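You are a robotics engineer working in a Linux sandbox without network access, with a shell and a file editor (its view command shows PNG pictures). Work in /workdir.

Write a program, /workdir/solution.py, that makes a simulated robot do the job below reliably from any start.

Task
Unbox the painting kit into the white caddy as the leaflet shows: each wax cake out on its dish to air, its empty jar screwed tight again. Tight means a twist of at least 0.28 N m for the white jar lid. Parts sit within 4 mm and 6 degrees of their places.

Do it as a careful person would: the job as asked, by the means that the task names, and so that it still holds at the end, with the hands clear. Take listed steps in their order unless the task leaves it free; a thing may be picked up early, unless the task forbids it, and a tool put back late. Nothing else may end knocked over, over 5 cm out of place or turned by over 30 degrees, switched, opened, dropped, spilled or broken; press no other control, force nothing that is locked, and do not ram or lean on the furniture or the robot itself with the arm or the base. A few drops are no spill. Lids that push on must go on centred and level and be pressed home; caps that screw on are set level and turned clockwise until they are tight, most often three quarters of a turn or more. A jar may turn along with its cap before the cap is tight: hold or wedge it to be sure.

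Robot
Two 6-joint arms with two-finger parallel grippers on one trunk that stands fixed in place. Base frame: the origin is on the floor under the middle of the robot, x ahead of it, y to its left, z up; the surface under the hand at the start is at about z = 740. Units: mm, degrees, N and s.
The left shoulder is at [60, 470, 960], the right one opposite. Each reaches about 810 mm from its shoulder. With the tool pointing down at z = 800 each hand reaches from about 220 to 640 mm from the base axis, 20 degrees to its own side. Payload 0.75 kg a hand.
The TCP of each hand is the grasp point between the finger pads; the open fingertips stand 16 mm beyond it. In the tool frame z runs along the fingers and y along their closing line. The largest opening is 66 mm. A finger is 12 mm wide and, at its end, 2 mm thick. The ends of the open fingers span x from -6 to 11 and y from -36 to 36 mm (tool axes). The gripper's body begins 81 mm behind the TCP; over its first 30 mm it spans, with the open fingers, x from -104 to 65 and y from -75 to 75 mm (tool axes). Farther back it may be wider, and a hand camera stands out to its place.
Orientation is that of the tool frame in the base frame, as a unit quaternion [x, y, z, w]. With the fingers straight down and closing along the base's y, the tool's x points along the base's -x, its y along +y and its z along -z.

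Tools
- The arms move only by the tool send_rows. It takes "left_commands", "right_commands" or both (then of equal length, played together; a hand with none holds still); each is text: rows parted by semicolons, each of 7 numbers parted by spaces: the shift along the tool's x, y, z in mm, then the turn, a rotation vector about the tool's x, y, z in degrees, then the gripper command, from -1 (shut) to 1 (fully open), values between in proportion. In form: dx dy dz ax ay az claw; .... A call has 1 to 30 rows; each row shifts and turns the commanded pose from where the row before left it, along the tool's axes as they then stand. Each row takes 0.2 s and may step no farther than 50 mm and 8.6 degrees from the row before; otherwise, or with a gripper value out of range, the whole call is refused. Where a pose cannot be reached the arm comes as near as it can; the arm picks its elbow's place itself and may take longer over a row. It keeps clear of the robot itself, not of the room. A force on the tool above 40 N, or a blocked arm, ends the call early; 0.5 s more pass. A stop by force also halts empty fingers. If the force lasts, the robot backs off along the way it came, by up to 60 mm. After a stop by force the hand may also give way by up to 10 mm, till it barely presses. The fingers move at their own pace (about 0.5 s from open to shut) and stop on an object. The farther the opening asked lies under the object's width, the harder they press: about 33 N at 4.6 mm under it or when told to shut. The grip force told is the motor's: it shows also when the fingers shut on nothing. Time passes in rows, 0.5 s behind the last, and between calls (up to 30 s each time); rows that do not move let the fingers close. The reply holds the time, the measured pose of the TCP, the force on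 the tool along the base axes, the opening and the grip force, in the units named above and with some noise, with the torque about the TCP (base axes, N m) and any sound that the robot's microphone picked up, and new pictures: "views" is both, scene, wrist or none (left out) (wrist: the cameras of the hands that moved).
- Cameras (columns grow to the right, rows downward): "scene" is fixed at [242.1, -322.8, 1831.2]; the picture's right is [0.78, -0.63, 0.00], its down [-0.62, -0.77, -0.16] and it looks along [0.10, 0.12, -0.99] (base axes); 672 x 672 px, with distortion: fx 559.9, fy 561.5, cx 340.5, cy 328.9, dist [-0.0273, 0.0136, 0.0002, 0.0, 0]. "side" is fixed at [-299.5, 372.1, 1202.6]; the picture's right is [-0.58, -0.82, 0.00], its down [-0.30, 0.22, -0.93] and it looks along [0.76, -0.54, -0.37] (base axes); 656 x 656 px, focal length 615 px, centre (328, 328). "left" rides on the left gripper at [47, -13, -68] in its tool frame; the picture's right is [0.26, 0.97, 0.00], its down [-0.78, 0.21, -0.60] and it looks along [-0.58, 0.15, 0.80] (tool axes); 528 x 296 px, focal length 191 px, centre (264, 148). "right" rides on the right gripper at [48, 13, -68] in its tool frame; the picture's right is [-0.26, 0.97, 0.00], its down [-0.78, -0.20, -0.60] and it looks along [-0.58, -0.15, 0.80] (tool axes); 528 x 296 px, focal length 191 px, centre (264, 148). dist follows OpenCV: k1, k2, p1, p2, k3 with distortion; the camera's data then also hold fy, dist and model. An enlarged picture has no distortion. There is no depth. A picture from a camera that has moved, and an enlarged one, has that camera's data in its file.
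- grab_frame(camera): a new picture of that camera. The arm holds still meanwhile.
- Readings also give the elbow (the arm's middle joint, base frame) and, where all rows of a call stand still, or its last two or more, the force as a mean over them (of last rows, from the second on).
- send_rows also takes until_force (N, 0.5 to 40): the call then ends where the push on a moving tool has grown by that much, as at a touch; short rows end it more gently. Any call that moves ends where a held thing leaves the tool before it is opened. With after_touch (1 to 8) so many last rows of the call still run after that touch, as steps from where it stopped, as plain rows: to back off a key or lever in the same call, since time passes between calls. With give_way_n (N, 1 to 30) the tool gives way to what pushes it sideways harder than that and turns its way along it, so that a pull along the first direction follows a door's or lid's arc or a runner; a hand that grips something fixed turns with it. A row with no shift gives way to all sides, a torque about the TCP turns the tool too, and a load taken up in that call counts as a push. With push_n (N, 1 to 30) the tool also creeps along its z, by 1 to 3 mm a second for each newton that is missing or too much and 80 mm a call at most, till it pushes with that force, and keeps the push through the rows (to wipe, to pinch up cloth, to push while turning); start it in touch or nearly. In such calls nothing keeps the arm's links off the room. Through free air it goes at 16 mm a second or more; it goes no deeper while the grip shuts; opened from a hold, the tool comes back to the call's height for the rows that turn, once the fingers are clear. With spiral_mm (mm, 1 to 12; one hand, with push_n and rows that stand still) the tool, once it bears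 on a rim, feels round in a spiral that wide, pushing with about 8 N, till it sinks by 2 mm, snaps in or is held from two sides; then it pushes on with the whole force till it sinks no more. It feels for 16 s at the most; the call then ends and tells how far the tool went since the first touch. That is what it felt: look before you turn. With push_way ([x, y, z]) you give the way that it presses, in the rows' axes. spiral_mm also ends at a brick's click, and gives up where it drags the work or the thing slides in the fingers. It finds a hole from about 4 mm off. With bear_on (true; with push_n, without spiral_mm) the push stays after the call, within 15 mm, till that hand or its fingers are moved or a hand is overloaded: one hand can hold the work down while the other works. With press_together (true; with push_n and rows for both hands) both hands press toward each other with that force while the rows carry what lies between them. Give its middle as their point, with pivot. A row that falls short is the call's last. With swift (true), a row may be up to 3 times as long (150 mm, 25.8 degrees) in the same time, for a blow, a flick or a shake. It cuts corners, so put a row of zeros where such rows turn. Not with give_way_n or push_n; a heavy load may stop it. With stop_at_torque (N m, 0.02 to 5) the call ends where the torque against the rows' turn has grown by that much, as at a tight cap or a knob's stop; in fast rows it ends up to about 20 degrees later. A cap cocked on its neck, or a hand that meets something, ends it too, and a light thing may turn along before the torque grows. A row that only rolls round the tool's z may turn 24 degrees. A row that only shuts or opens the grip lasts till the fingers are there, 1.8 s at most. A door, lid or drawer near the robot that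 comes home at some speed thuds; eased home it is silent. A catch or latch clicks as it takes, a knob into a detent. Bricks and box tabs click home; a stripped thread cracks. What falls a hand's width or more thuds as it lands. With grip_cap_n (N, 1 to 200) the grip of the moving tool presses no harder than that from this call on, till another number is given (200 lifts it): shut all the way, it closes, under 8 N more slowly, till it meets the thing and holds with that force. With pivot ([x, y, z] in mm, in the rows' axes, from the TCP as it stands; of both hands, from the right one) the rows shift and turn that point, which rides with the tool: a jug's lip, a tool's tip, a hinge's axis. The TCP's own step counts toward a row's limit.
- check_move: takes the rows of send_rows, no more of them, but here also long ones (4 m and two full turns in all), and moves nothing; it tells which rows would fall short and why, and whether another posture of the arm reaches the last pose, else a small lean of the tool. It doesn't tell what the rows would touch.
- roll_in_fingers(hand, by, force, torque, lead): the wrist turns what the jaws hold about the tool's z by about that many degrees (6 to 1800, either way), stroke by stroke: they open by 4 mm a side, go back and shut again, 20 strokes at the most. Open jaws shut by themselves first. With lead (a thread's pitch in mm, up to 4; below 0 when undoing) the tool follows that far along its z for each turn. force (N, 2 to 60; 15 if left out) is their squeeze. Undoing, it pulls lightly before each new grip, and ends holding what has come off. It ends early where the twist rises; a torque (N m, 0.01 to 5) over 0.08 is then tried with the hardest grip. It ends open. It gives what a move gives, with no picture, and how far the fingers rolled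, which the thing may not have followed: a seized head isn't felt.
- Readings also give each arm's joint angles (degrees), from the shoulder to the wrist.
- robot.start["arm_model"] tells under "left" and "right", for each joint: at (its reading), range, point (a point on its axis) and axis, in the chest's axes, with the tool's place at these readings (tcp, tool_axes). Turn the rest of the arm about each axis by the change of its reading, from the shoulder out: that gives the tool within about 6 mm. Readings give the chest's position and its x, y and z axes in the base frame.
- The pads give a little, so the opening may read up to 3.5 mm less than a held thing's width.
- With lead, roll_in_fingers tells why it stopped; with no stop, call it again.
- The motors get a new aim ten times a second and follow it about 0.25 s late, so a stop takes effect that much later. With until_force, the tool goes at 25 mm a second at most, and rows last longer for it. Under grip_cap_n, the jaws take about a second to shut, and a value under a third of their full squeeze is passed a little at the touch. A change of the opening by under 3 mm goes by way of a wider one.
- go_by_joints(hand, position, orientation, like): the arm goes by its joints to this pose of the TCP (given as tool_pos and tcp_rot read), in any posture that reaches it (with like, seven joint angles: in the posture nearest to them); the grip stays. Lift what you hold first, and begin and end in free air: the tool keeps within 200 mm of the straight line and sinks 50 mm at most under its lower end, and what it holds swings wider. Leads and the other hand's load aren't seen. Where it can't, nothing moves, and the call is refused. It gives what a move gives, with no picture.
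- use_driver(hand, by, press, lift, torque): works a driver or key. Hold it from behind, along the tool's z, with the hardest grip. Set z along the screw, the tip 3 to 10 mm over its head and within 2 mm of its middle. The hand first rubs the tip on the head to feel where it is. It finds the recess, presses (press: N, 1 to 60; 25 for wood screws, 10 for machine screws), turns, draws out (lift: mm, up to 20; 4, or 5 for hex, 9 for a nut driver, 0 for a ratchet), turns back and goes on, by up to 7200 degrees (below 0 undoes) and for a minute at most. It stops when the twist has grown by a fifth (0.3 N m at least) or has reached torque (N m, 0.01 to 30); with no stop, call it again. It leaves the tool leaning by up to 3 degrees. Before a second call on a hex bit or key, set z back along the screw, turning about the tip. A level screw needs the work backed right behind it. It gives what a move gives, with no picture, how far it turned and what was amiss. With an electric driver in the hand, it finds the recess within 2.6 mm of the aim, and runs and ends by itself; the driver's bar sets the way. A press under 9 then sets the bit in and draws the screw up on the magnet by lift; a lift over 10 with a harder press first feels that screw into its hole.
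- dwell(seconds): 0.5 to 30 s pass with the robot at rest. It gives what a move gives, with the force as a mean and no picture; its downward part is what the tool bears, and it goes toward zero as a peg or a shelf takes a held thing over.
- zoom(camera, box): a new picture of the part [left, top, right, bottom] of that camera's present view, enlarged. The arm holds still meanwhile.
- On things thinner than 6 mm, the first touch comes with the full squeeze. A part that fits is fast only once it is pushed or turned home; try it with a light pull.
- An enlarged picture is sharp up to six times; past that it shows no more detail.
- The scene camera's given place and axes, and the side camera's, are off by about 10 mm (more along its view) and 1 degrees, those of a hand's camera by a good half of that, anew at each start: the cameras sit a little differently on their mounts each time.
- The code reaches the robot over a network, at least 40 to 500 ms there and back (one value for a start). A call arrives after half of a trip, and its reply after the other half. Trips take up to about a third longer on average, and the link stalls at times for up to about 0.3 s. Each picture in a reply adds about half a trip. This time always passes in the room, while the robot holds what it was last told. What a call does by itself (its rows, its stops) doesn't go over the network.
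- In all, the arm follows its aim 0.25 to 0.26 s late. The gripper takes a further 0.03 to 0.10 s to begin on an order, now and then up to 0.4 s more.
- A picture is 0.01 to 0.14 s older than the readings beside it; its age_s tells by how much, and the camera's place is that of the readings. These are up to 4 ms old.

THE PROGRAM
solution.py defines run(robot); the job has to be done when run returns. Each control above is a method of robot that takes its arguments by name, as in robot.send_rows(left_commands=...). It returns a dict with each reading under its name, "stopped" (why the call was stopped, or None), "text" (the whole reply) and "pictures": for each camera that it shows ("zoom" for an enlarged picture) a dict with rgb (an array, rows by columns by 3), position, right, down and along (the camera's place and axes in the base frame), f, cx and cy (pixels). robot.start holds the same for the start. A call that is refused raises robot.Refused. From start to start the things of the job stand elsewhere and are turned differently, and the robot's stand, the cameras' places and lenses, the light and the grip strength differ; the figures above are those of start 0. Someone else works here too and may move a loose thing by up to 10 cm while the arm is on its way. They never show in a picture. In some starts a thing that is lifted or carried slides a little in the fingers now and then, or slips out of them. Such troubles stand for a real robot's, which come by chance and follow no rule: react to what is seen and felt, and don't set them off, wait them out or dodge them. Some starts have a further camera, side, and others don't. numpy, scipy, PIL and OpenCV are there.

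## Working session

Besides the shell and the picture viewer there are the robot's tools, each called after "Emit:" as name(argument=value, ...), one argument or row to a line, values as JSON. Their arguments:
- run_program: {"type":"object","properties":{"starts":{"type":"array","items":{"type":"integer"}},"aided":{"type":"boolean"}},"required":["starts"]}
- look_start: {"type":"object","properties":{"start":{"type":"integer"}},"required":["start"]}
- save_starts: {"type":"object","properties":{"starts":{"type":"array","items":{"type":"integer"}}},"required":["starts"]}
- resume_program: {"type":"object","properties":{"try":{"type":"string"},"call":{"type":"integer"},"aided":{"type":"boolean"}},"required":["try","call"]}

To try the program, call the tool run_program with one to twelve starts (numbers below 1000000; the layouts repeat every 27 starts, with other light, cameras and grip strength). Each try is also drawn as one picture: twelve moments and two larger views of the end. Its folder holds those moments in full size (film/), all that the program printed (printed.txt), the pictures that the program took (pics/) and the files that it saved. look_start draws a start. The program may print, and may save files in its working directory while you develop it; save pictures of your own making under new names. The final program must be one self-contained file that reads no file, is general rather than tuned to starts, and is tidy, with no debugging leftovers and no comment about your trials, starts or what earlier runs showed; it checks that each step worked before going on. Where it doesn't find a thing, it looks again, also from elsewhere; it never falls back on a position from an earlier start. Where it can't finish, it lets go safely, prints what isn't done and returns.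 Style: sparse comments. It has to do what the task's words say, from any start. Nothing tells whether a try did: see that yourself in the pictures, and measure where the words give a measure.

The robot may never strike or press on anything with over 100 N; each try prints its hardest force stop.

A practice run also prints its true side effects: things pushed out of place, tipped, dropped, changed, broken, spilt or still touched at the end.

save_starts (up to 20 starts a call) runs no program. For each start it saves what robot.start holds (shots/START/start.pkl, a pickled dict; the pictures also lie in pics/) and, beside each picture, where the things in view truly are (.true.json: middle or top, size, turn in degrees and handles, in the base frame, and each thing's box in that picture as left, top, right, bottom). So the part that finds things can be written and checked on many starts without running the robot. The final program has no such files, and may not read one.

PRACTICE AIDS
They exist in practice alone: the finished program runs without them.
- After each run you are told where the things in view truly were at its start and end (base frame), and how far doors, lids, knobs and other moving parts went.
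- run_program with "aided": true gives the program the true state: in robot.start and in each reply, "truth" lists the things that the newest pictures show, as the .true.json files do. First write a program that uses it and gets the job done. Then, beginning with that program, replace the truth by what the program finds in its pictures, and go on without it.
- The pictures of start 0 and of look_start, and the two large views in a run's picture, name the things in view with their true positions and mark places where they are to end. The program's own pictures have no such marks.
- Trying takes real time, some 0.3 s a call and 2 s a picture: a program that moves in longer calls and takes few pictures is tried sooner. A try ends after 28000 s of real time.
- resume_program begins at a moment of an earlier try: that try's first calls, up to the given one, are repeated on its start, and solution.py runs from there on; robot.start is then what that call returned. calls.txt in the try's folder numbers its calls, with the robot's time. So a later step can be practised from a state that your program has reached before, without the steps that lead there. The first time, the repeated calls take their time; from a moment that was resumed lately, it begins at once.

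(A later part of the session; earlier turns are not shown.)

```bash
cd /workdir && cat src/b_edges.py src/c_model.py src/f_overhead.py
```

```text
# ---------------------------------------------------------------- pictures and edge fitting

WHITE = vec(225, 225, 220)
WOOD = vec(190, 155, 100)
CREAM = vec(215, 200, 175)
PURPLE = vec(85, 58, 110)
LILAC = vec(175, 135, 195)
BLACK = vec(35, 35, 35)
SHADE = vec(140, 140, 135)
GREEN = vec(175, 190, 185)
RING = {"pink": vec(240, 140, 185), "blue": vec(65, 105, 205)}
PLASTIC = {"pink": vec(235, 115, 165), "blue": vec(35, 85, 200)}
WAX = {"pink": vec(240, 110, 115), "blue": vec(70, 140, 215)}
HUE = "hue"
FINE, ROUGH, CREASE = 1, 2, 3


class View:
    """A picture without distortion; pose takes camera axes (right, down, along) to the base frame."""

    def __init__(self, pic, gain=1.0):
        rgb = np.ascontiguousarray(pic["rgb"])
        self.f, self.c = float(pic["f"]), vec(pic["cx"] - 0.5, pic["cy"] - 0.5)
        if pic.get("dist") is not None:
            K = np.array([[self.f, 0, self.c[0]], [0, pic.get("fy", self.f), self.c[1]], [0, 0, 1]])
            square = K.copy()
            square[1, 1] = self.f
            rgb = cv2.undistort(rgb, K, np.asarray(pic["dist"], float), None, square)
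        self.img = (rgb * gain).astype(np.float32)
        self.size = vec(rgb.shape[1], rgb.shape[0])
        u, _, vt = np.linalg.svd(np.stack([pic["right"], pic["down"], pic["along"]], 1))
        self.told = Pose(pic["position"], u @ vt)
        self.pose = self.told
        self.hidden = np.zeros(rgb.shape[:2], np.float32)
        self.tints, self.chroma, self.shade = {}, None, 0.0

    def tint(self, thing):
        if thing.name not in self.tints:
            self.chroma = self.chroma or chroma(self.img)
            self.tints[thing.name] = thing.tint(*self.chroma, self.shade).astype(np.float32)
        return self.tints[thing.name]

    def project(self, points, pose=None):
        pose = pose or self.pose
        d = (np.asarray(points, float) - pose.p) @ pose.R
        return d[..., :2] / np.maximum(d[..., 2:], 1e-3) * self.f + self.c

    def ray(self, uv):
        d = (np.asarray(uv, float) - self.c) / self.f
        return unit(np.concatenate([d, np.ones(d.shape[:-1] + (1,))], -1) @ self.pose.R.T)

    def at_height(self, uv, z):
        d = self.ray(uv)
        return self.pose.p + d * ((z - self.pose.p[2]) / np.minimum(d[..., 2:], -1e-3))

    def inside(self, uv, margin=3):
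        return ((uv > margin) & (uv < self.size - 1 - margin)).all(-1)

    def open_at(self, uv):
        return self.inside(uv, 4) & (self.sample(uv, self.hidden) < 0.5)

    def sample(self, uv, img=None):
        uv = np.clip(np.asarray(uv), -1e4, 1e4).astype(np.float32)
        img = self.img if img is None else img
        grid = np.resize(uv, (uv.size // 2048 + 1, min(uv.size // 2 + 1, 1024), 2))
        out = cv2.remap(img, grid, None, cv2.INTER_LINEAR, borderMode=cv2.BORDER_REPLICATE)
        return out.reshape(-1, *img.shape[2:])[:uv.size // 2].reshape(uv.shape[:-1] + img.shape[2:])

    def scale(self, point):
        """Pixels per millimetre at a point."""
        return self.f / max((np.asarray(point) - self.pose.p) @ self.pose.R[:, 2], 1.0)


class Edges:
    """Points on edges, with tangent t, outward direction n and the step in log colour along n."""

    def __init__(self, p, t, n, step, tag=0):
        self.p = np.asarray(p, float).reshape(-1, 3)
        self.t, self.n, self.step = (np.broadcast_to(a, self.p.shape).astype(float) for a in (t, n, step))
        self.tag = np.broadcast_to(tag, len(self.p)).copy()

    def __len__(self):
        return len(self.p)

    def __getitem__(self, k):
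        return Edges(self.p[k], self.t[k], self.n[k], self.step[k], self.tag[k])

    def __add__(self, other):
        return join([self, other])

    def moved(self, pose):
        return Edges(pose(self.p), self.t @ pose.R.T, self.n @ pose.R.T, self.step, self.tag)


def join(parts):
    return Edges(*(np.concatenate([getattr(e, k) for e in parts]) for k in ("p", "t", "n", "step", "tag")))


def contrast(inner, outer):
    """Colour step across an edge. With no outer colour any step will do; with HUE, light and shade don't count."""
    if outer is HUE:
        step = contrast(inner, vec(195, 188, 172))
        return step - step.mean()
    return np.zeros(3) if outer is None else np.log((outer + 10) / (inner + 10))


def circle(centre, radius, inner, outer, count=32, tag=0, axis=Z):
    u, v = across(axis)
    a = np.arange(count)[:, None] * 2 * np.pi / count
    n = np.cos(a) * u + np.sin(a) * v
    return Edges(np.asarray(centre) + radius * n, np.cross(unit(axis), n), n, contrast(inner, outer), tag)


def segment(a, b, out, inner, outer, count, tag=0):
    a, b = np.asarray(a, float), np.asarray(b, float)
    s = (np.arange(count)[:, None] + 1.0) / (count + 1)
    return Edges(a + s * (b - a), unit(b - a), out, contrast(inner, outer), tag)


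def rectangle(centre, hx, hy, inner, outer, gap=5.0, tag=0, trim=0.0):
    parts = []
    for out, along, reach, half in ((X, Y, hx, hy), (-X, Y, hx, hy), (Y, X, hy, hx), (-Y, X, hy, hx)):
        mid, half = np.asarray(centre) + out * reach, half - trim
        parts.append(segment(mid - along * half, mid + along * half, out, inner, outer, max(3, int(2 * half / gap)), tag))
    return join(parts)


def image_normals(view, e, pose=None):
    uv = view.project(e.p, pose)
    t = unit(view.project(e.p + 0.2 * e.t, pose) - uv)
    n = np.stack([t[:, 1], -t[:, 0]], 1)
    n *= np.where(((view.project(e.p + 0.2 * e.n, pose) - uv) * n).sum(1) < 0, -1, 1)[:, None]
    return uv, t, n


def match_edges(view, e, reach, pose=None):
    """For each model edge point, the best edge across it: image point, normal, weight, and whether it is in view."""
    uv, t, n = image_normals(view, e, pose)
    s = np.arange(-np.ceil(reach) - 3, np.ceil(reach) + 3.01, 0.5)
    line = uv[:, None] + s[None, :, None] * n[:, None]
    profile = sum(view.sample(line + k * t[:, None]) for k in (-1, 0, 1)) / 3
    level = np.log(profile + 10)
    step = level[:, 6:] - level[:, :-6]
    want = unit(e.step)[:, None]
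    along = (step * want).sum(2)
    rest = step - along[..., None] * want
    size = np.linalg.norm(e.step, axis=1)[:, None]
    by_hue = (np.abs(e.step.sum(1, keepdims=True)) < 1e-6) & (size > 0)
    stray = np.linalg.norm(rest - np.where(by_hue, 1.0, 0.6)[..., None] * rest.mean(2, keepdims=True), axis=2)
    rise = profile[:, 5:-1] - profile[:, 1:-5]
    sharp = np.where(by_hue, (rise * want).sum(2), np.linalg.norm(rise, axis=2))
    free = np.linalg.norm(step, axis=2)
    score = np.where(size > 0, np.minimum(along, 1.3 * size) - np.where(by_hue, 0.25, 0.7) * stray, np.minimum(free, 0.5))
    peak = np.zeros_like(sharp, bool)
    peak[:, 1:-1] = (sharp[:, 1:-1] >= sharp[:, :-2]) & (sharp[:, 1:-1] > sharp[:, 2:])
    s = s[3:-3]
    peak &= np.abs(s) <= reach + 0.5
    peak &= view.sample(line[:, 3:-3], view.hidden) < 0.5
    rated = np.where(peak, score * (1 - 0.5 * (s / (reach + 1)) ** 2), -1)
    k, rows = np.clip(rated.argmax(1), 1, len(s) - 2), np.arange(len(e))
    a, b, c = sharp[rows, k - 1], sharp[rows, k], sharp[rows, k + 1]
    offset = s[k] + 0.5 * np.clip(0.5 * (a - c) / np.minimum(a - 2 * b + c, -1e-6), -1, 1)
    seen = view.open_at(uv)
    weight = np.clip(score[rows, k] / np.maximum(0.4 * size[:, 0], 0.12), 0, 1) * (rated[rows, k] > 0.05) * seen
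    return uv + offset[:, None] * n, n, weight, seen


class Fit:
    """Result of fit_edges: parameters, their covariance, and the share of the edges in view that were found."""

    def __init__(self, x, info, found, seen, tags, misses):
        self.x, self.info, self.cov = x, info, np.linalg.inv(info)
        self.found, self.seen, self.tags, self.misses = found, seen, tags, misses
        self.count = int(found.sum())
        self.share = self.count / max(seen.sum(), 1)

    def share_of(self, *tags):
        mine = np.isin(self.tags, tags) & self.seen
        return (self.found & mine).sum() / max(mine.sum(), 1)


def fit_edges(scene, x, spread, reaches=(6, 4, 2.5, 2), prior=None, noise=1.2):
    """Adjusts x till the edges lie on those of the pictures; scene(x) lists (view, edges, camera pose, in sight)."""
    x = np.array(x, float)
    centre = x.copy() if prior is None else np.asarray(prior, float)
    spread = np.asarray(spread, float)
    pull = np.diag(spread ** -2.0) if spread.ndim == 1 else np.linalg.inv(spread)

    def points(x):
        return np.concatenate([v.project(e.p, pose) for v, e, pose, _ in scene(x)])

    for reach in reaches:
        now = scene(x)
        found = [match_edges(v, e, reach, pose) for v, e, pose, _ in now]
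        target, n, weight, seen = (np.concatenate(a) for a in zip(*found))
        sight = np.concatenate([np.broadcast_to(s, len(e)) for _, e, _, s in now])
        tags = np.concatenate([e.tag for _, e, _, _ in now])
        slack = np.where(tags == ROUGH, 1.8, 1.0)
        weight, seen, uv = weight * sight, seen & sight, points(x)
        J = np.stack([((points(x + 0.02 * d) - uv) * n).sum(1) / 0.02 for d in np.eye(len(x))], 1)
        gap = ((target - uv) * n).sum(1)
        dx = np.zeros(len(x))
        for width in np.geomspace(reach, max(0.2 * reach, 0.6), 6):
            w = weight / (1 + ((gap - J @ dx) / (width * slack)) ** 2) ** 2 / (noise * slack) ** 2
            info = J.T @ (J * w[:, None]) + pull
            dx = np.linalg.solve(info, J.T @ (w * gap) + pull @ (centre - x))
        x = x + dx
    misses = gap - J @ dx
    return Fit(x, info, (weight > 0.3) & (np.abs(misses) < 1.2 * slack), seen, tags, misses)


# ---------------------------------------------------------------- the caddy, the board and the cartons
# The work frame starts under the caddy's middle, with x toward its tall rail and the base frame's heights.

TABLE, BOARD, FLOOR, RIM, DECK, RAIL, RACK = 740.0, 749.0, 753.0, 769.0, 765.0, 801.0, 771.0
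COLOUR_SIDE = {"pink": 1.0, "blue": -1.0}
DISH = {c: vec(-61, 36 * s, DECK) for c, s in COLOUR_SIDE.items()}
TUBE_HOLE = {c: vec(65, 105 * s, RAIL) for c, s in COLOUR_SIDE.items()}
PEN_HOLE = {c: vec(65, 52 * s, RAIL) for c, s in COLOUR_SIDE.items()}
WELLS = [vec(-61, 105 * s, DECK) for s in (1, -1)]
BEDS = [vec(-1, 62 * s, DECK) for s in (1, -1)]
SLOT = vec(65, 0, RAIL)
CARTON_HALF, BOARD_HALF = (138.0, 108.0), (160.0, 400.0)
RINGS = [(c, place[c], r) for c in COLOUR_SIDE for place, r in ((DISH, 17.0), (TUBE_HOLE, 13.4), (PEN_HOLE, 6.9))]


def sides(half):
    return (X, Y, half[0], half[1]), (-X, Y, half[0], half[1]), (Y, X, half[1], half[0]), (-Y, X, half[1], half[0])


def caddy_edges():
    parts = [rectangle(SLOT, 3.25, 5.75, BLACK, WHITE, 1.5), rectangle(vec(67.5, 0, RAIL), 22.5, 135, WHITE, None, 6)]
    for colour, centre, r in RINGS:
        count = int(2 * r) + 16
        parts += [circle(centre + 0.3 * Z, r + 4.3, RING[colour], WHITE, count),
                  circle(centre + 0.3 * Z, r + 0.9, WHITE, RING[colour], count, FINE)]
    for s, well, bed in zip((1, -1), WELLS, BEDS):
        parts += [circle(well, 19.85, SHADE, WHITE, 36), rectangle(bed, 25.2, 45.2, SHADE, WHITE, 5),
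                  segment((-90, 135 * s, DECK), (45, 135 * s, DECK), s * Y, WHITE, None, 22)]
    return join(parts + [segment((-90, -135, DECK), (-90, 135, DECK), -X, WHITE, None, 44)])


def carton_edges(eye):
    parts = []
    for out, along, reach, half in sides(CARTON_HALF):
        for face, inset, foot, colour in ((out, 0.0, (0.0, 750.6), WOOD), (-out, 3.1, (4.8, FLOOR), CREAM)):
            p = out * (reach - inset - 1.4 * (face @ out)) + Z * (RIM - 1.3)
            k = unit(np.cross(along, eye - p))
            p = p + 1.4 * k * np.sign(k @ face)
            low = out * (reach - foot[0]) + Z * foot[1]
            if (eye - low) @ face > 0:
                p = low
            parts.append(segment(p - along * (half - 14), p + along * (half - 14), face, PURPLE, colour, 22))
    return join(parts)


def board_edges(eye):
    parts = []
    for out, along, reach, half in sides(BOARD_HALF):
        p = out * reach + Z * (BOARD - 0.9)
        e = segment(p - along * half, p + along * half, out, WOOD, GREEN, int(half / 8))
        parts.append(e if (eye - p) @ out < 0 else e[:0])
    return join(parts)


CADDY_EDGES = caddy_edges()
CARTON_SOLIDS = open_box(*CARTON_HALF, 3, BOARD, FLOOR, RIM)
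RACK_SOLIDS = sum((box((x, x + 7), (-77, 77), (FLOOR, RACK)) for x in (-67, 8)), Solids())
RACK_SOLIDS += sum((box((x, x + 7), (y - 2.5, y + 2.5), (RACK, 778)) for x in (-67, 8) for y in (-66, -44, 44, 66)), Solids())
RACK_TOP = box((-67, 15), (-77, 77), (FLOOR, RACK))
FIXTURES = {
    "caddy": (Pose(), lambda eye: CADDY_EDGES, box((-90, 90), (-135, 135), (BOARD, DECK)) + box((45, 90), (-135, 135), (BOARD, RAIL))),
    "board": (Pose((-25, 0, 0)), board_edges, box((-160, 160), (-400, 400), (TABLE, BOARD)) + box((-235, 900), (-900, 900), (600, TABLE))),
    "left carton": (Pose((-25, 282, 0)), carton_edges, CARTON_SOLIDS),
    "right carton": (Pose((-25, -282, 0)), carton_edges, CARTON_SOLIDS + RACK_SOLIDS)}


class Site:
    """Where the fixtures stand in the work frame."""

    def __init__(self):
        self.poses = {name: entry[0] for name, entry in FIXTURES.items()}
        self.clutter = Solids()

    def solids(self):
        return sum((FIXTURES[name][2].moved(pose) for name, pose in self.poses.items()), Solids())

    def edges(self, view, names=FIXTURES, margin=-40):
        """The fixtures' edges that the view should show."""
        eye = view.pose.p
        e = join([FIXTURES[n][1](self.poses[n].inv()(eye)).moved(self.poses[n]) for n in names])
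        e = e[view.inside(view.project(e.p), margin) & ((e.p - eye) @ view.pose.R[:, 2] > 25)]
        e = e[(e.tag != FINE) | (view.f / np.linalg.norm(e.p - eye, axis=1) > 2.2)]
        return e[~(self.solids() + self.clutter).hides(e.p, eye, 1.4)]

    def marks(self):
        """Points on the coloured rings and on the cartons' walls, by colour."""
        marks = {c: self.poses["caddy"](np.vstack([circle(p, r + 2.6, WHITE, None, 16).p for k, p, r in RINGS if k == c]))
                 for c in COLOUR_SIDE}
        wall = rectangle(Z * 762, 136, 106, WHITE, None, 16).p
        return dict(marks, purple=np.vstack([self.poses[side + " carton"](wall) for side in SIDE]))

    def fit_camera(self, view, spread, reaches=(6, 4, 2.5, 2), start=np.zeros(6)):
        """Fits a nudge of the view's pose to the fixtures."""
        base = view.pose
        view.pose = base.nudged(start)
        e, view.pose = self.edges(view), base
        if len(e) < 10:
            return None
        return fit_edges(lambda x: [(view, e, base.nudged(x), True)], start, spread, reaches, np.zeros(6))

    def search_camera(self, view, spread, turn):
        """As fit_camera, for a view whose pose may be off by several degrees."""
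        maps = {k: np.sqrt(cv2.GaussianBlur(m.astype(np.float32), (0, 0), 0.014 * view.f)) for k, m in mark_maps(view.img).items()}
        grid = np.linspace(-turn, turn, 2 * int(turn / 1.6) + 3)
        turns = np.stack(np.meshgrid(grid, grid, grid), -1).reshape(-1, 3)
        Rs = Rotation.from_rotvec(np.radians(turns)).as_matrix() @ view.pose.R
        score = np.zeros(len(turns))
        for name, points in self.marks().items():
            d = (points - view.pose.p) @ Rs
            uv = d[..., :2] / np.maximum(d[..., 2:], 1e-3) * view.f + view.c
            score += (view.sample(uv, maps[name]) * view.inside(uv)).sum(1)
        fits = []
        for _ in range(6):
            best = turns[score.argmax()]
            score[np.linalg.norm(turns - best, axis=1) < 3] = -1
            fits.append(self.fit_camera(view, spread, (10, 9, 7, 5, 4, 3, 2, 2), np.r_[0, 0, 0, best]))
        return max((f for f in fits if f), key=lambda f: f.count, default=None)

    def colour_gain(self, views):
        """The factors that give the cartons' floors their known colour."""
        grid = np.mgrid[-115:116:10, -85:86:10, FLOOR:FLOOR + 1].reshape(3, -1).T
        points = np.vstack([self.poses[side + " carton"](grid) for side in SIDE])
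        seen = np.vstack([v.sample(v.project(points))[v.open_at(v.project(points))] for v in views])
        seen = seen[seen.sum(1) > np.percentile(seen.sum(1), 45)] if len(seen) > 40 else CREAM[None]
        return CREAM / np.median(seen, 0)


def chroma(img):
    level = np.log(cv2.GaussianBlur(img, (0, 0), 0.7) + 12)
    return level[..., 0] - level[..., 1], level[..., 2] - level[..., 1], level.mean(2)


def mark_maps(img):
    red, blue, light = chroma(img)
    red, blue = red - np.median(red) + 0.05, blue - np.median(blue) - 0.08
    return {"pink": np.clip((np.minimum(red - 0.12, blue + 0.02)) / 0.1, 0, 1) * (light > 4.6) * (blue < red),
            "blue": np.clip((blue - red - 0.3) / 0.2, 0, 1) * (blue > 0.1),
            "purple": np.clip(np.minimum(blue - 0.05, red - 0.08) / 0.1, 0, 1) * (light < 4.8)}


def find_layout(view, cell=4.0):
    """A rough pose of the work frame in the base frame from an overhead view, and how well it matches."""
    def features(img):
        red, blue, light = chroma(img.astype(np.float32))
        return np.dstack([2 * red, blue, 0.25 * np.maximum(light, np.median(light) - 0.3)])

    x, y = np.mgrid[-210:161:cell, -424:425:cell]
    pattern = np.tile(GREEN, x.shape + (1,))
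    pattern[(np.abs(x + 25) < BOARD_HALF[0]) & (np.abs(y) < BOARD_HALF[1])] = WOOD
    pattern[(np.abs(x) < 90) & (np.abs(y) < 135)] = WHITE
    for rim, colour in ((1, PURPLE), (-6, CREAM)):
        pattern[(np.abs(x + 25) < CARTON_HALF[0] + rim) & (np.abs(np.abs(y) - 282) < CARTON_HALF[1] + rim)] = colour
    pattern, best = features(pattern), (-1, None)
    grid = np.mgrid[-460:461:cell, -800:801:cell, 0:1].transpose(1, 2, 3, 0)[:, :, 0]
    for turn in np.arange(-45, 46, 1.5):
        frame = planar(470, 0, turn)
        match = cv2.matchTemplate(features(view.sample(view.project(frame(grid) + Z * 760))), pattern, cv2.TM_CCOEFF_NORMED)
        _, score, _, (j, i) = cv2.minMaxLoc(match)
        if score > best[0]:
            best = score, frame * Pose(grid[i, j] - (x[0, 0], y[0, 0], 0))
    return best[::-1]


# ---------------------------------------------------------------- the camera over the table

FIELD = vec(330, 580)


class Overhead:
    def __init__(self, rig):
        self.rig, self.gain = rig, 1.0
        self.to_work = Pose()

    def picture(self, box=None):
        if box is None:
            view = View(self.rig.call("grab_frame", camera="scene")["pictures"]["scene"], self.gain)
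        else:
            view = View(self.rig.call("zoom", camera="scene", box=[int(b) for b in box])["pictures"]["zoom"], self.gain)
        view.pose = self.to_work * view.told
        return view

    def locate(self):
        """Finds the work frame; tells whether that worked."""
        view = self.picture()
        view.pose = find_layout(view)[0].inv() * view.told
        fit = self.rig.site.fit_camera(view, vec(25, 25, 25, 1.5, 1.5, 1.5), (6, 5, 4, 3, 2, 2))
        if fit is None or fit.share < 0.5:
            return False
        view.pose = view.pose.nudged(fit.x)
        self.to_work = view.pose * view.told.inv()
        self.gain = self.rig.site.colour_gain([view])
        return True

    def base_frame(self):
        """The base frame's pose in the work frame, as far as this camera's data tell it."""
        told = View(self.rig.robot.start["pictures"]["scene"]).told.p
        turn = about_z(heading(self.to_work.R[:, 0]))
        return Pose((self.to_work(told) - turn @ told) * (1, 1, 0), turn)

    def mosaic(self, low=(-215, -470), high=(215, 470), tile=400.0, density=1.8):
        """One view straight down from the camera's place, sharp between the corners low and high."""
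        whole = self.picture()
        grid = np.mgrid[low[0]:high[0]:20j, low[1]:high[1]:40j, DECK:DECK + 1].reshape(3, -1).T
        uv = whole.project(grid)
        uv = uv[whole.inside(uv)]
        first, span = uv.min(0) - 4, np.ptp(uv, axis=0) + 8
        counts = np.ceil(span / (tile * whole.scale(grid.mean(0))))
        size = (span / counts).max() + 8
        tiles = []
        for cell in np.unique((uv - first) // (span / counts), axis=0):
            corner = np.clip(first + (cell + 0.5) * span / counts - size / 2, 0, whole.size - size)
            tiles.append(self.picture(np.r_[corner, corner + size]))
        return stitch(whole, tiles, density)

    def refine(self, view):
        """Trims the camera's pose by the caddy and the board."""
        site, base = self.rig.site, view.pose
        e = site.edges(view)
        fit = fit_edges(lambda x: [(view, e, base.nudged(x), True)], np.zeros(6), vec(15, 15, 15, 1, 1, 1), (5, 3, 2, 2))
        view.pose = base.nudged(fit.x)
        self.to_work = view.pose * base.inv() * self.to_work
        return fit


def intrinsics(view):
    return np.array([[view.f, 0, view.c[0]], [0, view.f, view.c[1]], [0, 0, 1]])


def stitch(whole, tiles, density):
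    """Blends enlarged parts into the whole view, turned straight down."""
    eye, (rows, columns) = whole.pose.p, (2 * FIELD * density).astype(int).tolist()
    view = View({"rgb": np.zeros((rows, columns, 3), np.uint8), "position": eye, "right": -Y, "down": -X, "along": -Z,
                 "f": (eye[2] - DECK) * density, "cx": (FIELD[1] - eye[1]) * density, "cy": (FIELD[0] - eye[0]) * density})

    def warp(img, part, onto, flags=cv2.INTER_LINEAR):
        H = intrinsics(part) @ part.pose.R.T @ onto.pose.R @ np.linalg.inv(intrinsics(onto))
        return cv2.warpPerspective(img, H, onto.size.astype(int).tolist(), flags=cv2.WARP_INVERSE_MAP | flags)

    total = np.full((rows, columns), 1e-9, np.float32)
    for part in [whole] + tiles:
        inner = np.pad(np.ones(part.size[::-1].astype(int) - 6, np.uint8), 3)
        weight = cv2.distanceTransform(inner, cv2.DIST_C, 3) ** 3 * np.float32(1e-8 if part is whole else 1)
        exposure = cv2.blur(warp(whole.img, whole, part) + 5, (151, 151)) / cv2.blur(part.img + 5, (151, 151))
        weight = warp(weight, part, view)
        view.img += warp(part.img * exposure, part, view, cv2.INTER_CUBIC).clip(0) * weight[..., None]
        total += weight
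    view.img /= total[..., None]
    view.hidden = (total < 1e-7).astype(np.float32)
    return view
```

```bash
cd /workdir && cat src/i_plan.py exp/dbg.py exp/full.py tmp/ed.py
```

```text
# ---------------------------------------------------------------- choosing an arm, a grip and a way

STAND = box((-300, 165), (-600, 600), (0, 835))
CAMERA_SIGHT = vec(-0.58, 0, 0.81)


@functools.lru_cache(maxsize=None)
def hand_shape(side, width):
    """Points on the hand, and the room that each is to be given."""
    points = []
    for s in (1, -1):
        for back in (0, 2.5, 5, 8, 11, 15, 19, 24, 29, 35, 42, 50, 58, 66):
            near_in, near_out, far_in, far_out = finger_section(s, width, back)
            points += [np.linspace(near_in, far_in, 4), np.linspace(near_out, far_out, 5)]
    body = box((-33, 25), (-75, 75), (-110, -81)) + box((42, 68), (-13 * side - 12, -13 * side + 12), (-96, -68))
    body += box((-35, 35), (-40, 40), (-200, -110)) + box((-23, 23), (-21, 21), (-16, 16)).moved(Pose((-83.5, 0, -130), about_y(-25)))
    points = np.vstack(points + [body.skin(14)])
    return points, np.clip(0.1 * (4 - points[:, 2]), 0, 7)


def clear_of_stand(side, q):
    return STAND.distance([chain(side, q)[2]])[0] > 60


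def aligned(thing, pose, grip, tool):
    """The tool's pose for this grip on a part at this pose, spun to lie nearest to the given tool."""
    spin = heading(pose.R.T @ tool.R[:, 1]) - heading(grip.R[:, 1])
    if thing.period:
        spin = thing.period * round(spin / thing.period)
    return pose * Pose(R=about_z(spin)) * grip


def way_in(tool):
    """Upward, in the plane of the fingers."""
    return unit(Z - tool.R[:, 1] * tool.R[2, 1])


class Stop:
    """A tool pose at which a part is taken or left, with the opening of the fingers there."""

    def __init__(self, tool, q, opening, cost):
        self.tool, self.q, self.opening, self.cost = tool, q, opening, cost


class Transfer:
    def __init__(self, thing, arm, grip, pick, goal, drop, final):
        self.thing, self.arm, self.grip, self.pick, self.goal, self.drop, self.final = thing, arm, grip, pick, goal, drop, final
        self.cost = grip.cost + pick.cost + drop.cost


class Planner:
    def __init__(self, rig, things):
        self.rig, self.things, self.foreign = rig, things, None

    def obstacles(self, *without):
        bodies = [t.body() for t in self.things if t.pose is not None and t not in without]
        return sum(bodies, self.rig.site.solids() + STAND.moved(self.rig.from_base))

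    def intrusion(self, points):
        """How deep points reach into the room over unknown things that stand round the board."""
        cells = (points[:, :2] + FIELD) / FOREIGN_CELL
        depth = ndimage.map_coordinates(self.foreign, cells.T, order=1, mode="nearest") + 12
        return float(np.minimum(depth, TABLE + 150 - points[:, 2]).max(initial=0))

    def posture_cost(self, q, tool):
        if q is None or (q < Q_LOW + 7).any() or (q > Q_HIGH - 7).any() or q[2] < 38 or abs(q[4]) < 14 or abs(q[3]) > 120:
            return NEVER
        sight = angle(tool.R @ CAMERA_SIGHT, -Z)
        strain = vec(70 - q[2], 32 - abs(q[4]), abs(q[5]) - 145, abs(q[3]) - 20, sight - 25) / (16, 9, 12, 50, 22)
        return float((np.maximum(strain, 0) ** 2).sum()) + (q[4] < 0)

    def room_cost(self, arm, thing, pose, tool, width, obstacles):
        """The best opening of the fingers at this pose, and the cost of how narrow things are there."""
        obstacles, best = obstacles.near(tool((0, 0, -70)), 190), (NEVER, OPEN)
        for spare, extra in ((12, 0), (8, 0.6), (5, 2.5)):
            points, room = hand_shape(arm.side, min(width + spare, OPEN))
            points = tool(points)
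            rising = [points + way_in(tool) * h for h in (0, 3, 12, 28)]
            gaps = [(obstacles.distance(p) - room).min() for p in rising]
            gap = min(gaps)
            if gap > 0.3 and min((thing.body(pose).distance(p) - 0.3 * room).min() for p in rising[::2]) > 0.5:
                cost = extra + 0.5 * max(5 - min(gaps[1:]), 0) ** 2 + 0.5 * self.intrusion(points)
                best = min(best, (cost, min(width + spare, OPEN)))
            if gap > 2.5 or gap < -4:
                break
        hidden = obstacles.hides([pose.p + Z * thing.depth(pose.R)], tool((47, 0, -68)) + 30 * Z)[0]
        return best[0] + 6 * hidden, best[1]

    def stop(self, arm, thing, pose, grip, obstacles, limit=NEVER):
        """The best way for an arm to have this grip on a part at this pose, or None."""
        if not thing.period:
            pose = Pose(pose.p, about_z(heading(pose.R[:, 2])) @ about_y(angle(pose.R[:, 2], Z)))
        tools = [pose * Pose(R=about_z(spin)) * grip.pose for spin in np.arange(0, 360, thing.period or 10)]
        tools = [t for t in tools if t.R[2, 2] < -0.3 and abs(t.R[2, 1]) < 0.42]
        joints = [arm.joints_for(t, exact=False) for t in tools]
        costs = [self.posture_cost(q, t) + 12 * t.R[2, 1] ** 2 for q, t in zip(joints, tools)]
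        best = None
        for k in np.argsort(costs):
            if costs[k] >= limit:
                break
            over = tools[k].shifted(way_in(tools[k]) * max(hover_height(thing, pose, tools[k]), thing.sink + 24))
            if self.posture_cost(arm.joints_for(over, joints[k], False), over) < NEVER:
                cost, opening = self.room_cost(arm, thing, pose, tools[k], grip.width, obstacles)
                if costs[k] + cost < limit:
                    limit, best = costs[k] + cost, Stop(tools[k], joints[k], opening, costs[k] + cost)
        return best

    def picks(self, thing, pose, obstacles):
        found = [(arm, grip, self.stop(arm, thing, pose, grip, obstacles, 60)) for arm in self.rig.arms.values() for grip in thing.grips]
        return [f for f in found if f[2]]

    def best(self, thing, picks, goals, obstacles, final, drops):
        """The cheapest transfer by one of these picks to one of these poses; drops keeps what has been worked out."""
        best = None
        for arm, grip, pick in sorted(picks, key=lambda p: p[1].cost + p[2].cost):
            for goal in goals:
                if best is None or grip.cost + pick.cost < best.cost:
                    if (arm, grip, goal) not in drops:
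                        drops[arm, grip, goal] = self.stop(arm, thing, goal.shifted(Z * thing.fall * final), grip, obstacles, 60)
                    drop = drops[arm, grip, goal]
                    if drop and (best is None or grip.cost + pick.cost + drop.cost < best.cost):
                        best = Transfer(thing, arm, grip, pick, goal, drop, final)
        return best

    def free_spots(self, thing, obstacles, lean, in_cartons, room=14):
        """Poses at which a part can be set down with room round it; a lying part turns its top end to a shoulder."""
        site, poses = self.rig.site, []
        spots = [site.poses["caddy"]((-137, y, BOARD)) for y in range(-120, 121, 30)]
        if in_cartons:
            spots += [site.poses[side + " carton"]((x, y, FLOOR)) for side in SIDE for x in (-85, -30, 25, 80) for y in (-55, 0, 55)]
        for p in spots:
            turns = [heading(self.rig.from_base(shoulder(s)) - p) for s in (1, -1)] if lean else {0.0, thing.yaw}
            poses += [Pose(p + Z * thing.depth(R), R) for R in (about_z(turn) @ about_y(lean) for turn in turns)]
        return [p for p in poses if self.room_round(thing, p, obstacles) > room]

    def room_round(self, thing, pose, obstacles):
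        tall = obstacles[obstacles.centre[:, 2] + obstacles.half.min(1) > FLOOR + 1]
        return tall.distance(pose(thing.solids.skin(8))).min()

    def lift_way(self, thing, obstacles):
        """The direction in which a part comes up most freely, and how deep it would still cut into something."""
        skin, near = thing.pose(thing.solids.skin(5)), obstacles.near(thing.pose.p, thing.half + 70)
        start = min(near.distance(skin).min(), 0)
        ways = [Z] + [unit(Z + slope * flat(a)) for slope in (0.4, 0.9) for a in range(0, 360, 45)]
        cuts = [max(start - min(near.distance(skin + h * way).min() for h in (3, 6, 10, 16, 24)), 0) for way in ways]
        k = int(np.argmin([max(c, 0.4) + 2 * (1 - w[2]) for c, w in zip(cuts, ways)]))
        return ways[k], cuts[k]

    def free_goals(self, thing):
        others = [t for t in self.things if t is not thing and t.pose is not None]
        skin = thing.solids.skin(6)
        return [g for g in thing.goals(self.rig.site)
                if all(t.body().distance(g(skin) + h * Z).min() > 0 for t in others for h in (0, 12, 30))]

    def toward_goal(self, thing, obstacles):
        """The next transfer that takes a part to its place: straight there, or to where another grip can take over."""
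        goals, drops = self.free_goals(thing), {}
        if not goals or self.lift_way(thing, obstacles)[1] > 1.5:
            return None
        picks = self.picks(thing, thing.pose, obstacles)
        best = self.best(thing, picks, goals, obstacles, True, drops)
        cost = best.cost if best else NEVER
        enough = 11
        for lean, in_cartons in [(lean, far) for lean in thing.leans[:1] + thing.lying for far in (False, True)]:
            for spot in self.free_spots(thing, obstacles, lean, in_cartons) if picks and cost > enough else ():
                first = self.best(thing, picks, [spot], obstacles, False, drops)
                if first and first.cost + 7 < cost and norm(spot.minus(thing.pose)) > 25:
                    second = self.best(thing, self.picks(thing, spot, obstacles), goals, obstacles, True, drops)
                    if second and first.cost + second.cost + 6 < cost:
                        best, cost = first, first.cost + second.cost + 6
            enough = 30
        if best:
            best.total = cost
        return best

    def aside(self, thing, clear_of):
        """A transfer that takes a part out of the way of a point."""
        obstacles = self.obstacles(thing)
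        if self.lift_way(thing, obstacles)[1] > 2.5:
            return None
        picks = self.picks(thing, thing.pose, obstacles)
        spots = [s for s in self.free_spots(thing, obstacles, thing.leans[0], True) if norm(s.p - clear_of) > 90]
        return self.best(thing, picks, spots, obstacles, False, {})

    def next_transfer(self, thing):
        best = self.toward_goal(thing, self.obstacles(thing))
        if best and best.total < 30:
            return best
        points = [thing.pose.p] + [g.p for g in thing.goals(self.rig.site)]
        loose = [(t.body().distance(points).min(), k) for k, t in enumerate(self.things) if t is not thing and t.pose and not t.placed]
        for gap, k in sorted(loose):
            if gap < thing.solids.half[:, :2].max() + 22:
                move = self.aside(self.things[k], thing.pose.p)
                if move and (best is None or move.cost + 12 < best.total):
                    return move
        return best

    def route(self, arm, goal):
        """Joint angles from where the arm is to the goal, raised in between as far as it takes to keep clear."""
        points = hand_shape(arm.side, round(max(arm.width, arm.opening)))[0][::5]
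        if arm.load:
            points = np.vstack([points, arm.hold(arm.load.solids.skin(12))])
        obstacles, best = self.obstacles(arm.load), (NEVER, None)
        for lift in (0, 4, 8, 14, 22, 32):
            count = int(np.abs((goal - arm.q) / (4.5, 4.5, 5, 7, 7, 7)).max() * 1.15 + lift / 2) + 3
            share, edge = np.linspace(0, 1, count + 1), min(lift / 2.5 / count, 0.4) + 1e-9
            path = arm.q + np.outer(smooth((share - 0.6 * edge) / (1 - 1.2 * edge)), goal - arm.q)
            path[:, 1] -= lift * smooth(np.minimum(share, 1 - share) / edge)
            tools = [arm.true_pose(q) for q in path]
            clouds = np.array([t(points) for t in tools])
            gaps = vec(*[min(obstacles.near(t.p, 260).distance(c).min(), 30 - self.intrusion(c)) for t, c in zip(tools, clouds)])
            wanted = np.minimum(*[gaps[k] + 0.3 * np.linalg.norm(clouds - clouds[k], axis=2).max(1) for k in (0, -1)]).clip(None, 28)
            lack = (wanted - gaps).max() if path[:, 1].min() > Q_LOW[1] + 2 else NEVER
            if lack < best[0] - 1:
                best = lack, path[1:]
            if lack < 4:
                break
        return list(best[1])


def smooth(share):
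    t = np.clip(share, 0, 1)
    return 0.3 * t + 0.7 * (3 - 2 * t) * t * t


def hover_height(thing, pose, tool):
    """How far over a grip the fingertips are well clear of the part."""
    return float(max(pose.p[2] + thing.depth(-pose.R) - tool((PAD_X, 0, TIP))[2], 6) + 24)

import pickle, time, traceback
np.set_printoptions(suppress=True,linewidth=200,precision=2)
LOG=[]; KEEP={}; OUT=open('out.txt','w'); T0=time.time(); G={}
def say(*a): print(*a,file=OUT,flush=True)
_call=Rig.call
def call(self,control,**k):
    r=_call(self,control,**k)
    LOG.append(dict(c=control,k=k,r=dict(r),aim={n:a.aim.copy() for n,a in self.arms.items()},q={n:a.q.copy() for n,a in self.arms.items()},pose={n:(a.pose.p,a.pose.R) for n,a in self.arms.items()}))
    if control=='zoom' and k['camera']=='scene': LOG[-1]['r'].pop('pictures')
    if 'time' in r: self.time=r['time']
    if r.get('truth'): self.truth=r['truth']
    if control in ('send_rows','go_by_joints','roll_in_fingers') and extra(r): say('   !',len(LOG),control,extra(r))
    return r
Rig.call=call; Rig.time=0; Rig.truth=None
KNOWN=('time','left_','right_','chest','left joints','right joints','taken')
def extra(r): return [t for t in r['text'].split('\n') if t.strip() and not t.startswith(KNOWN)]
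def st(a,tag):
    say(tag,'t',a.rig.time,'p',a.pose.p,'lead',a.aim-a.q,'F',a.force,a.torque,'w',a.width)
def save():
    pickle.dump(LOG,open('log.pkl','wb')); pickle.dump(KEEP,open('keep.pkl','wb')); say('real',time.time()-T0)
def hook(cls,name):
    def deco(f):
        old=getattr(cls,name)
        setattr(cls,name,lambda self,*a,**k: f(old,self,*a,**k))
    return deco
def true_of(rig,thing,pose):
    if not rig.truth or 'C' not in G: return None
    key={'jar':'wax jar','lilac tray':'tray','wax cake':'cake'}.get(thing.noun,thing.noun)
    c=[t for t in rig.truth if key in t['name'] and 'lid' not in t['name'] and (not thing.colour or thing.colour in t['name'])]
    if not c: return None
    t=min(c,key=lambda t:norm(np.array(t['centre'])-G['C']-pose.p))
    return np.array(t['centre'])-G['C']+pose.R[:,2]*1.5*(thing.noun=='jar'),t['tilt'],t['yaw']
def vs(rig,thing,pose):
    t=true_of(rig,thing,pose); s=f"{pose.p} tilt {angle(pose.R[:,2],Z):.1f}"
    return s if t is None else s+f" err {pose.p-t[0]} true tilt {t[1]} yaw {t[2]}"
def pp(p): return p and (p.p,p.R)
@hook(Arm,'look')
def _(old,self,*a,**k):
    b=self.pose; v=old(self,*a,**k); LOG[-1].update(cam=pp(v.pose),tool=pp(v.tool),width=self.width,fixed=v.fixed,gain=self.gain,arm=self.name)
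    if 'job' in G: LOG[-1].update(things=[(pp(t.pose),t.level) for t in G['job'].stock.things],site={n:pp(p) for n,p in self.rig.site.poses.items()},hold=pp(self.hold),load=self.load and G['job'].stock.things.index(self.load))
    say('  look',len(LOG),self.name,'' if v.fixed else 'NOT FIXED',self.pose.minus(b),'F',self.force); return v
@hook(Arm,'settle')
def _(old,self,target,*a,**k):
    n=len(LOG); m=target.minus(self.pose); e=old(self,target,*a,**k); say('  settle',m[:3],'->',target.minus(self.pose),round(e,1),'in',len(LOG)-n,'F',self.force); return e
@hook(Arm,'grip')
def _(old,self,*a,**k):
    r=old(self,*a,**k); say('  grip',len(LOG),a,self.width,r[self.name+'_grip_force'],'F',self.force); return r
@hook(Inventory,'survey')
def _(old,self):
    m=self.overhead.mosaic
    def mosaic(*a,**k):
        v=m(*a,**k); G['v']=v; return v
    self.overhead.mosaic=mosaic; old(self); del self.overhead.mosaic; v=G['v']
    n=len([k for k in KEEP if k.startswith('survey')])
    KEEP[f'survey{n}']=dict(img=cv2.imencode('.jpg',np.clip(v.img,0,255).astype(np.uint8),[1,97])[1],hidden=np.packbits(v.hidden>0),f=v.f,c=v.c,pose=pp(v.pose),things=[(pp(t.pose),t.level) for t in self.things],foreign=self.planner.foreign,truth=self.rig.truth,call=len(LOG))
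    if 'C' not in G:
        c=self.overhead.base_frame().inv().p; G['C']=np.round((c-[20,-5,0])/50)*50*[1,1,0]+[20,-5,0]
    say('SURVEY',len(LOG),'t',self.rig.time,'C',G['C'],[(n,p.p) for n,p in self.rig.site.poses.items() if p is not FIXTURES[n][0]])
    for t in self.things: say('    ',t.name,t.pose and vs(self.rig,t,t.pose),'placed'*t.placed)
@hook(Inventory,'seek')
def _(old,self,thing,view,reach):
    s=old(self,thing,view,reach); LOG[-1].setdefault('sights',[]).append((self.things.index(thing),pp(s.pose)))
    say('  seek',thing.name,f'q {s.quality:.2f} shown {s.shown:.2f} tint {s.tint:.2f}',vs(self.rig,thing,s.pose),'' if s.level else 'LEANS'); return s
@hook(Handler,'check_hold')
def _(old,self,arm,*a):
    h=arm.hold; v=old(self,arm,*a); s=v.sighting; LOG[-1].setdefault('sights',[]).append((self.stock.things.index(arm.load),pp(s.pose)))
    say('  hold',f'q {s.quality:.2f} shown {s.shown:.2f}','d',arm.hold.minus(h),'w',arm.width,vs(self.rig,arm.load,arm.pose*arm.hold)); return v
def ttilt(T): return f"{angle(T.R[:,2],-Z)*np.sign(T.R[2,0]):.0f}"
@hook(Handler,'transfer')
def _(old,self,m):
    say('TRANSFER',len(LOG),'t',self.rig.time,'real',int(time.time()-T0),m.thing.name,m.arm.name,ttilt(m.pick.tool),ttilt(m.drop.tool),m.thing.pose.p,'->',m.goal.p,'final'*m.final,f'{m.pick.cost:.0f}+{m.drop.cost:.0f}','q',m.pick.q.round(),m.drop.q.round())
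    old(self,m); say('  =>','placed' if m.thing.placed else 'down',misplacement(m.thing,m.thing.pose,m.goal))
@hook(Arm,'ease_in')
def _(old,self,target,point,*a):
    n=len(LOG); r=old(self,target,point,*a)
    say('  ease',r,a,' '.join('(%.1f %.1f %.1f F%.0f)'%(*(Pose(*e['pose'][self.name])(point)-target(point)),e['r'].get(self.name+'_ft_force',[0,0,0])[2]) for e in LOG[n-1:]))
    return r
@hook(Handler,'report')
def _(old,self,t): say('TROUBLE',len(LOG),type(t).__name__,t)
@hook(Job,'__init__')
def _(old,self,robot): old(self,robot); G['job']=self
def guarded(f):
    def run(robot):
        try: f(robot)
        except BaseException: say('CRASH',traceback.format_exc()[-600:]); print('CRASH')
        finally: save()
    return run
@hook(Screwing,'strain')
def _(old,self):
    n=len(LOG); r=old(self); k=self.turner.name; h=self.holder.name; z=self.turner.told.R[:,2]
    say('  strain',r,'w',self.turner.width,[(round(e['q'][k][5].item(),1),round(-(np.array(e['r'][k+'_ft_torque'])@z).item(),2),round((np.array(e['r'][h+'_ft_torque'])@z).item(),2)) for e in LOG[n-1:] if k+'_ft_torque' in e['r'] and h+'_ft_torque' in e['r']]); return r
@hook(Screwing,'roll')
def _(old,self,*a,**k):
    r=old(self,*a,**k); say('  roll',len(LOG),np.round(a,1),k,r,'q5',self.turner.q[5].round(1),'tw',round(self.twist(),2),'w',self.turner.width,'rel',((self.holder.pose*self.holder.hold).inv()*self.turner.pose)(AXIS_POINT),'F',self.turner.force); return r
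@hook(Screwing,'gap')
def _(old,self):
    r=old(self); say('  gap',len(LOG),round(r,1),self.turner.force,self.holder.force); return r
@hook(Screwing,'cake_inside')
def _(old,self,view):
    self.view=view; r=old(self,view); uv=self.view.project((self.holder.pose*self.holder.hold)(np.mgrid[-9:10:3,-9:10:3,-8:-7].reshape(3,-1).T))
    say('  inside',r and r.name,[round(float(self.view.sample(uv,self.view.tint(t)).mean()),2) for t in self.stock.things[:2]],self.view.sample(uv).mean(0),'q',self.holder.q.round(),self.turner.q.round()); return r
_run=run
@guarded
def run(robot):
    _run(robot)
    job=G['job']; say('END',job.rig.time,len(LOG),[t.name for t in job.stock.things if not t.placed])
def sub(f,a,b,n=1):
    f='/workdir/src/'+f if '/' not in f else f
    s=open(f).read(); assert s.count(a)>=1,(f,a); open(f,'w').write(s.replace(a,b) if n==0 else s.replace(a,b,n))
def between(f,a,b,new):
    f='/workdir/src/'+f if '/' not in f else f
    s=open(f).read(); i=s.index(a); j=s.index(b,i+1) if b else len(s); open(f,'w').write(s[:i]+new+s[j:])
```

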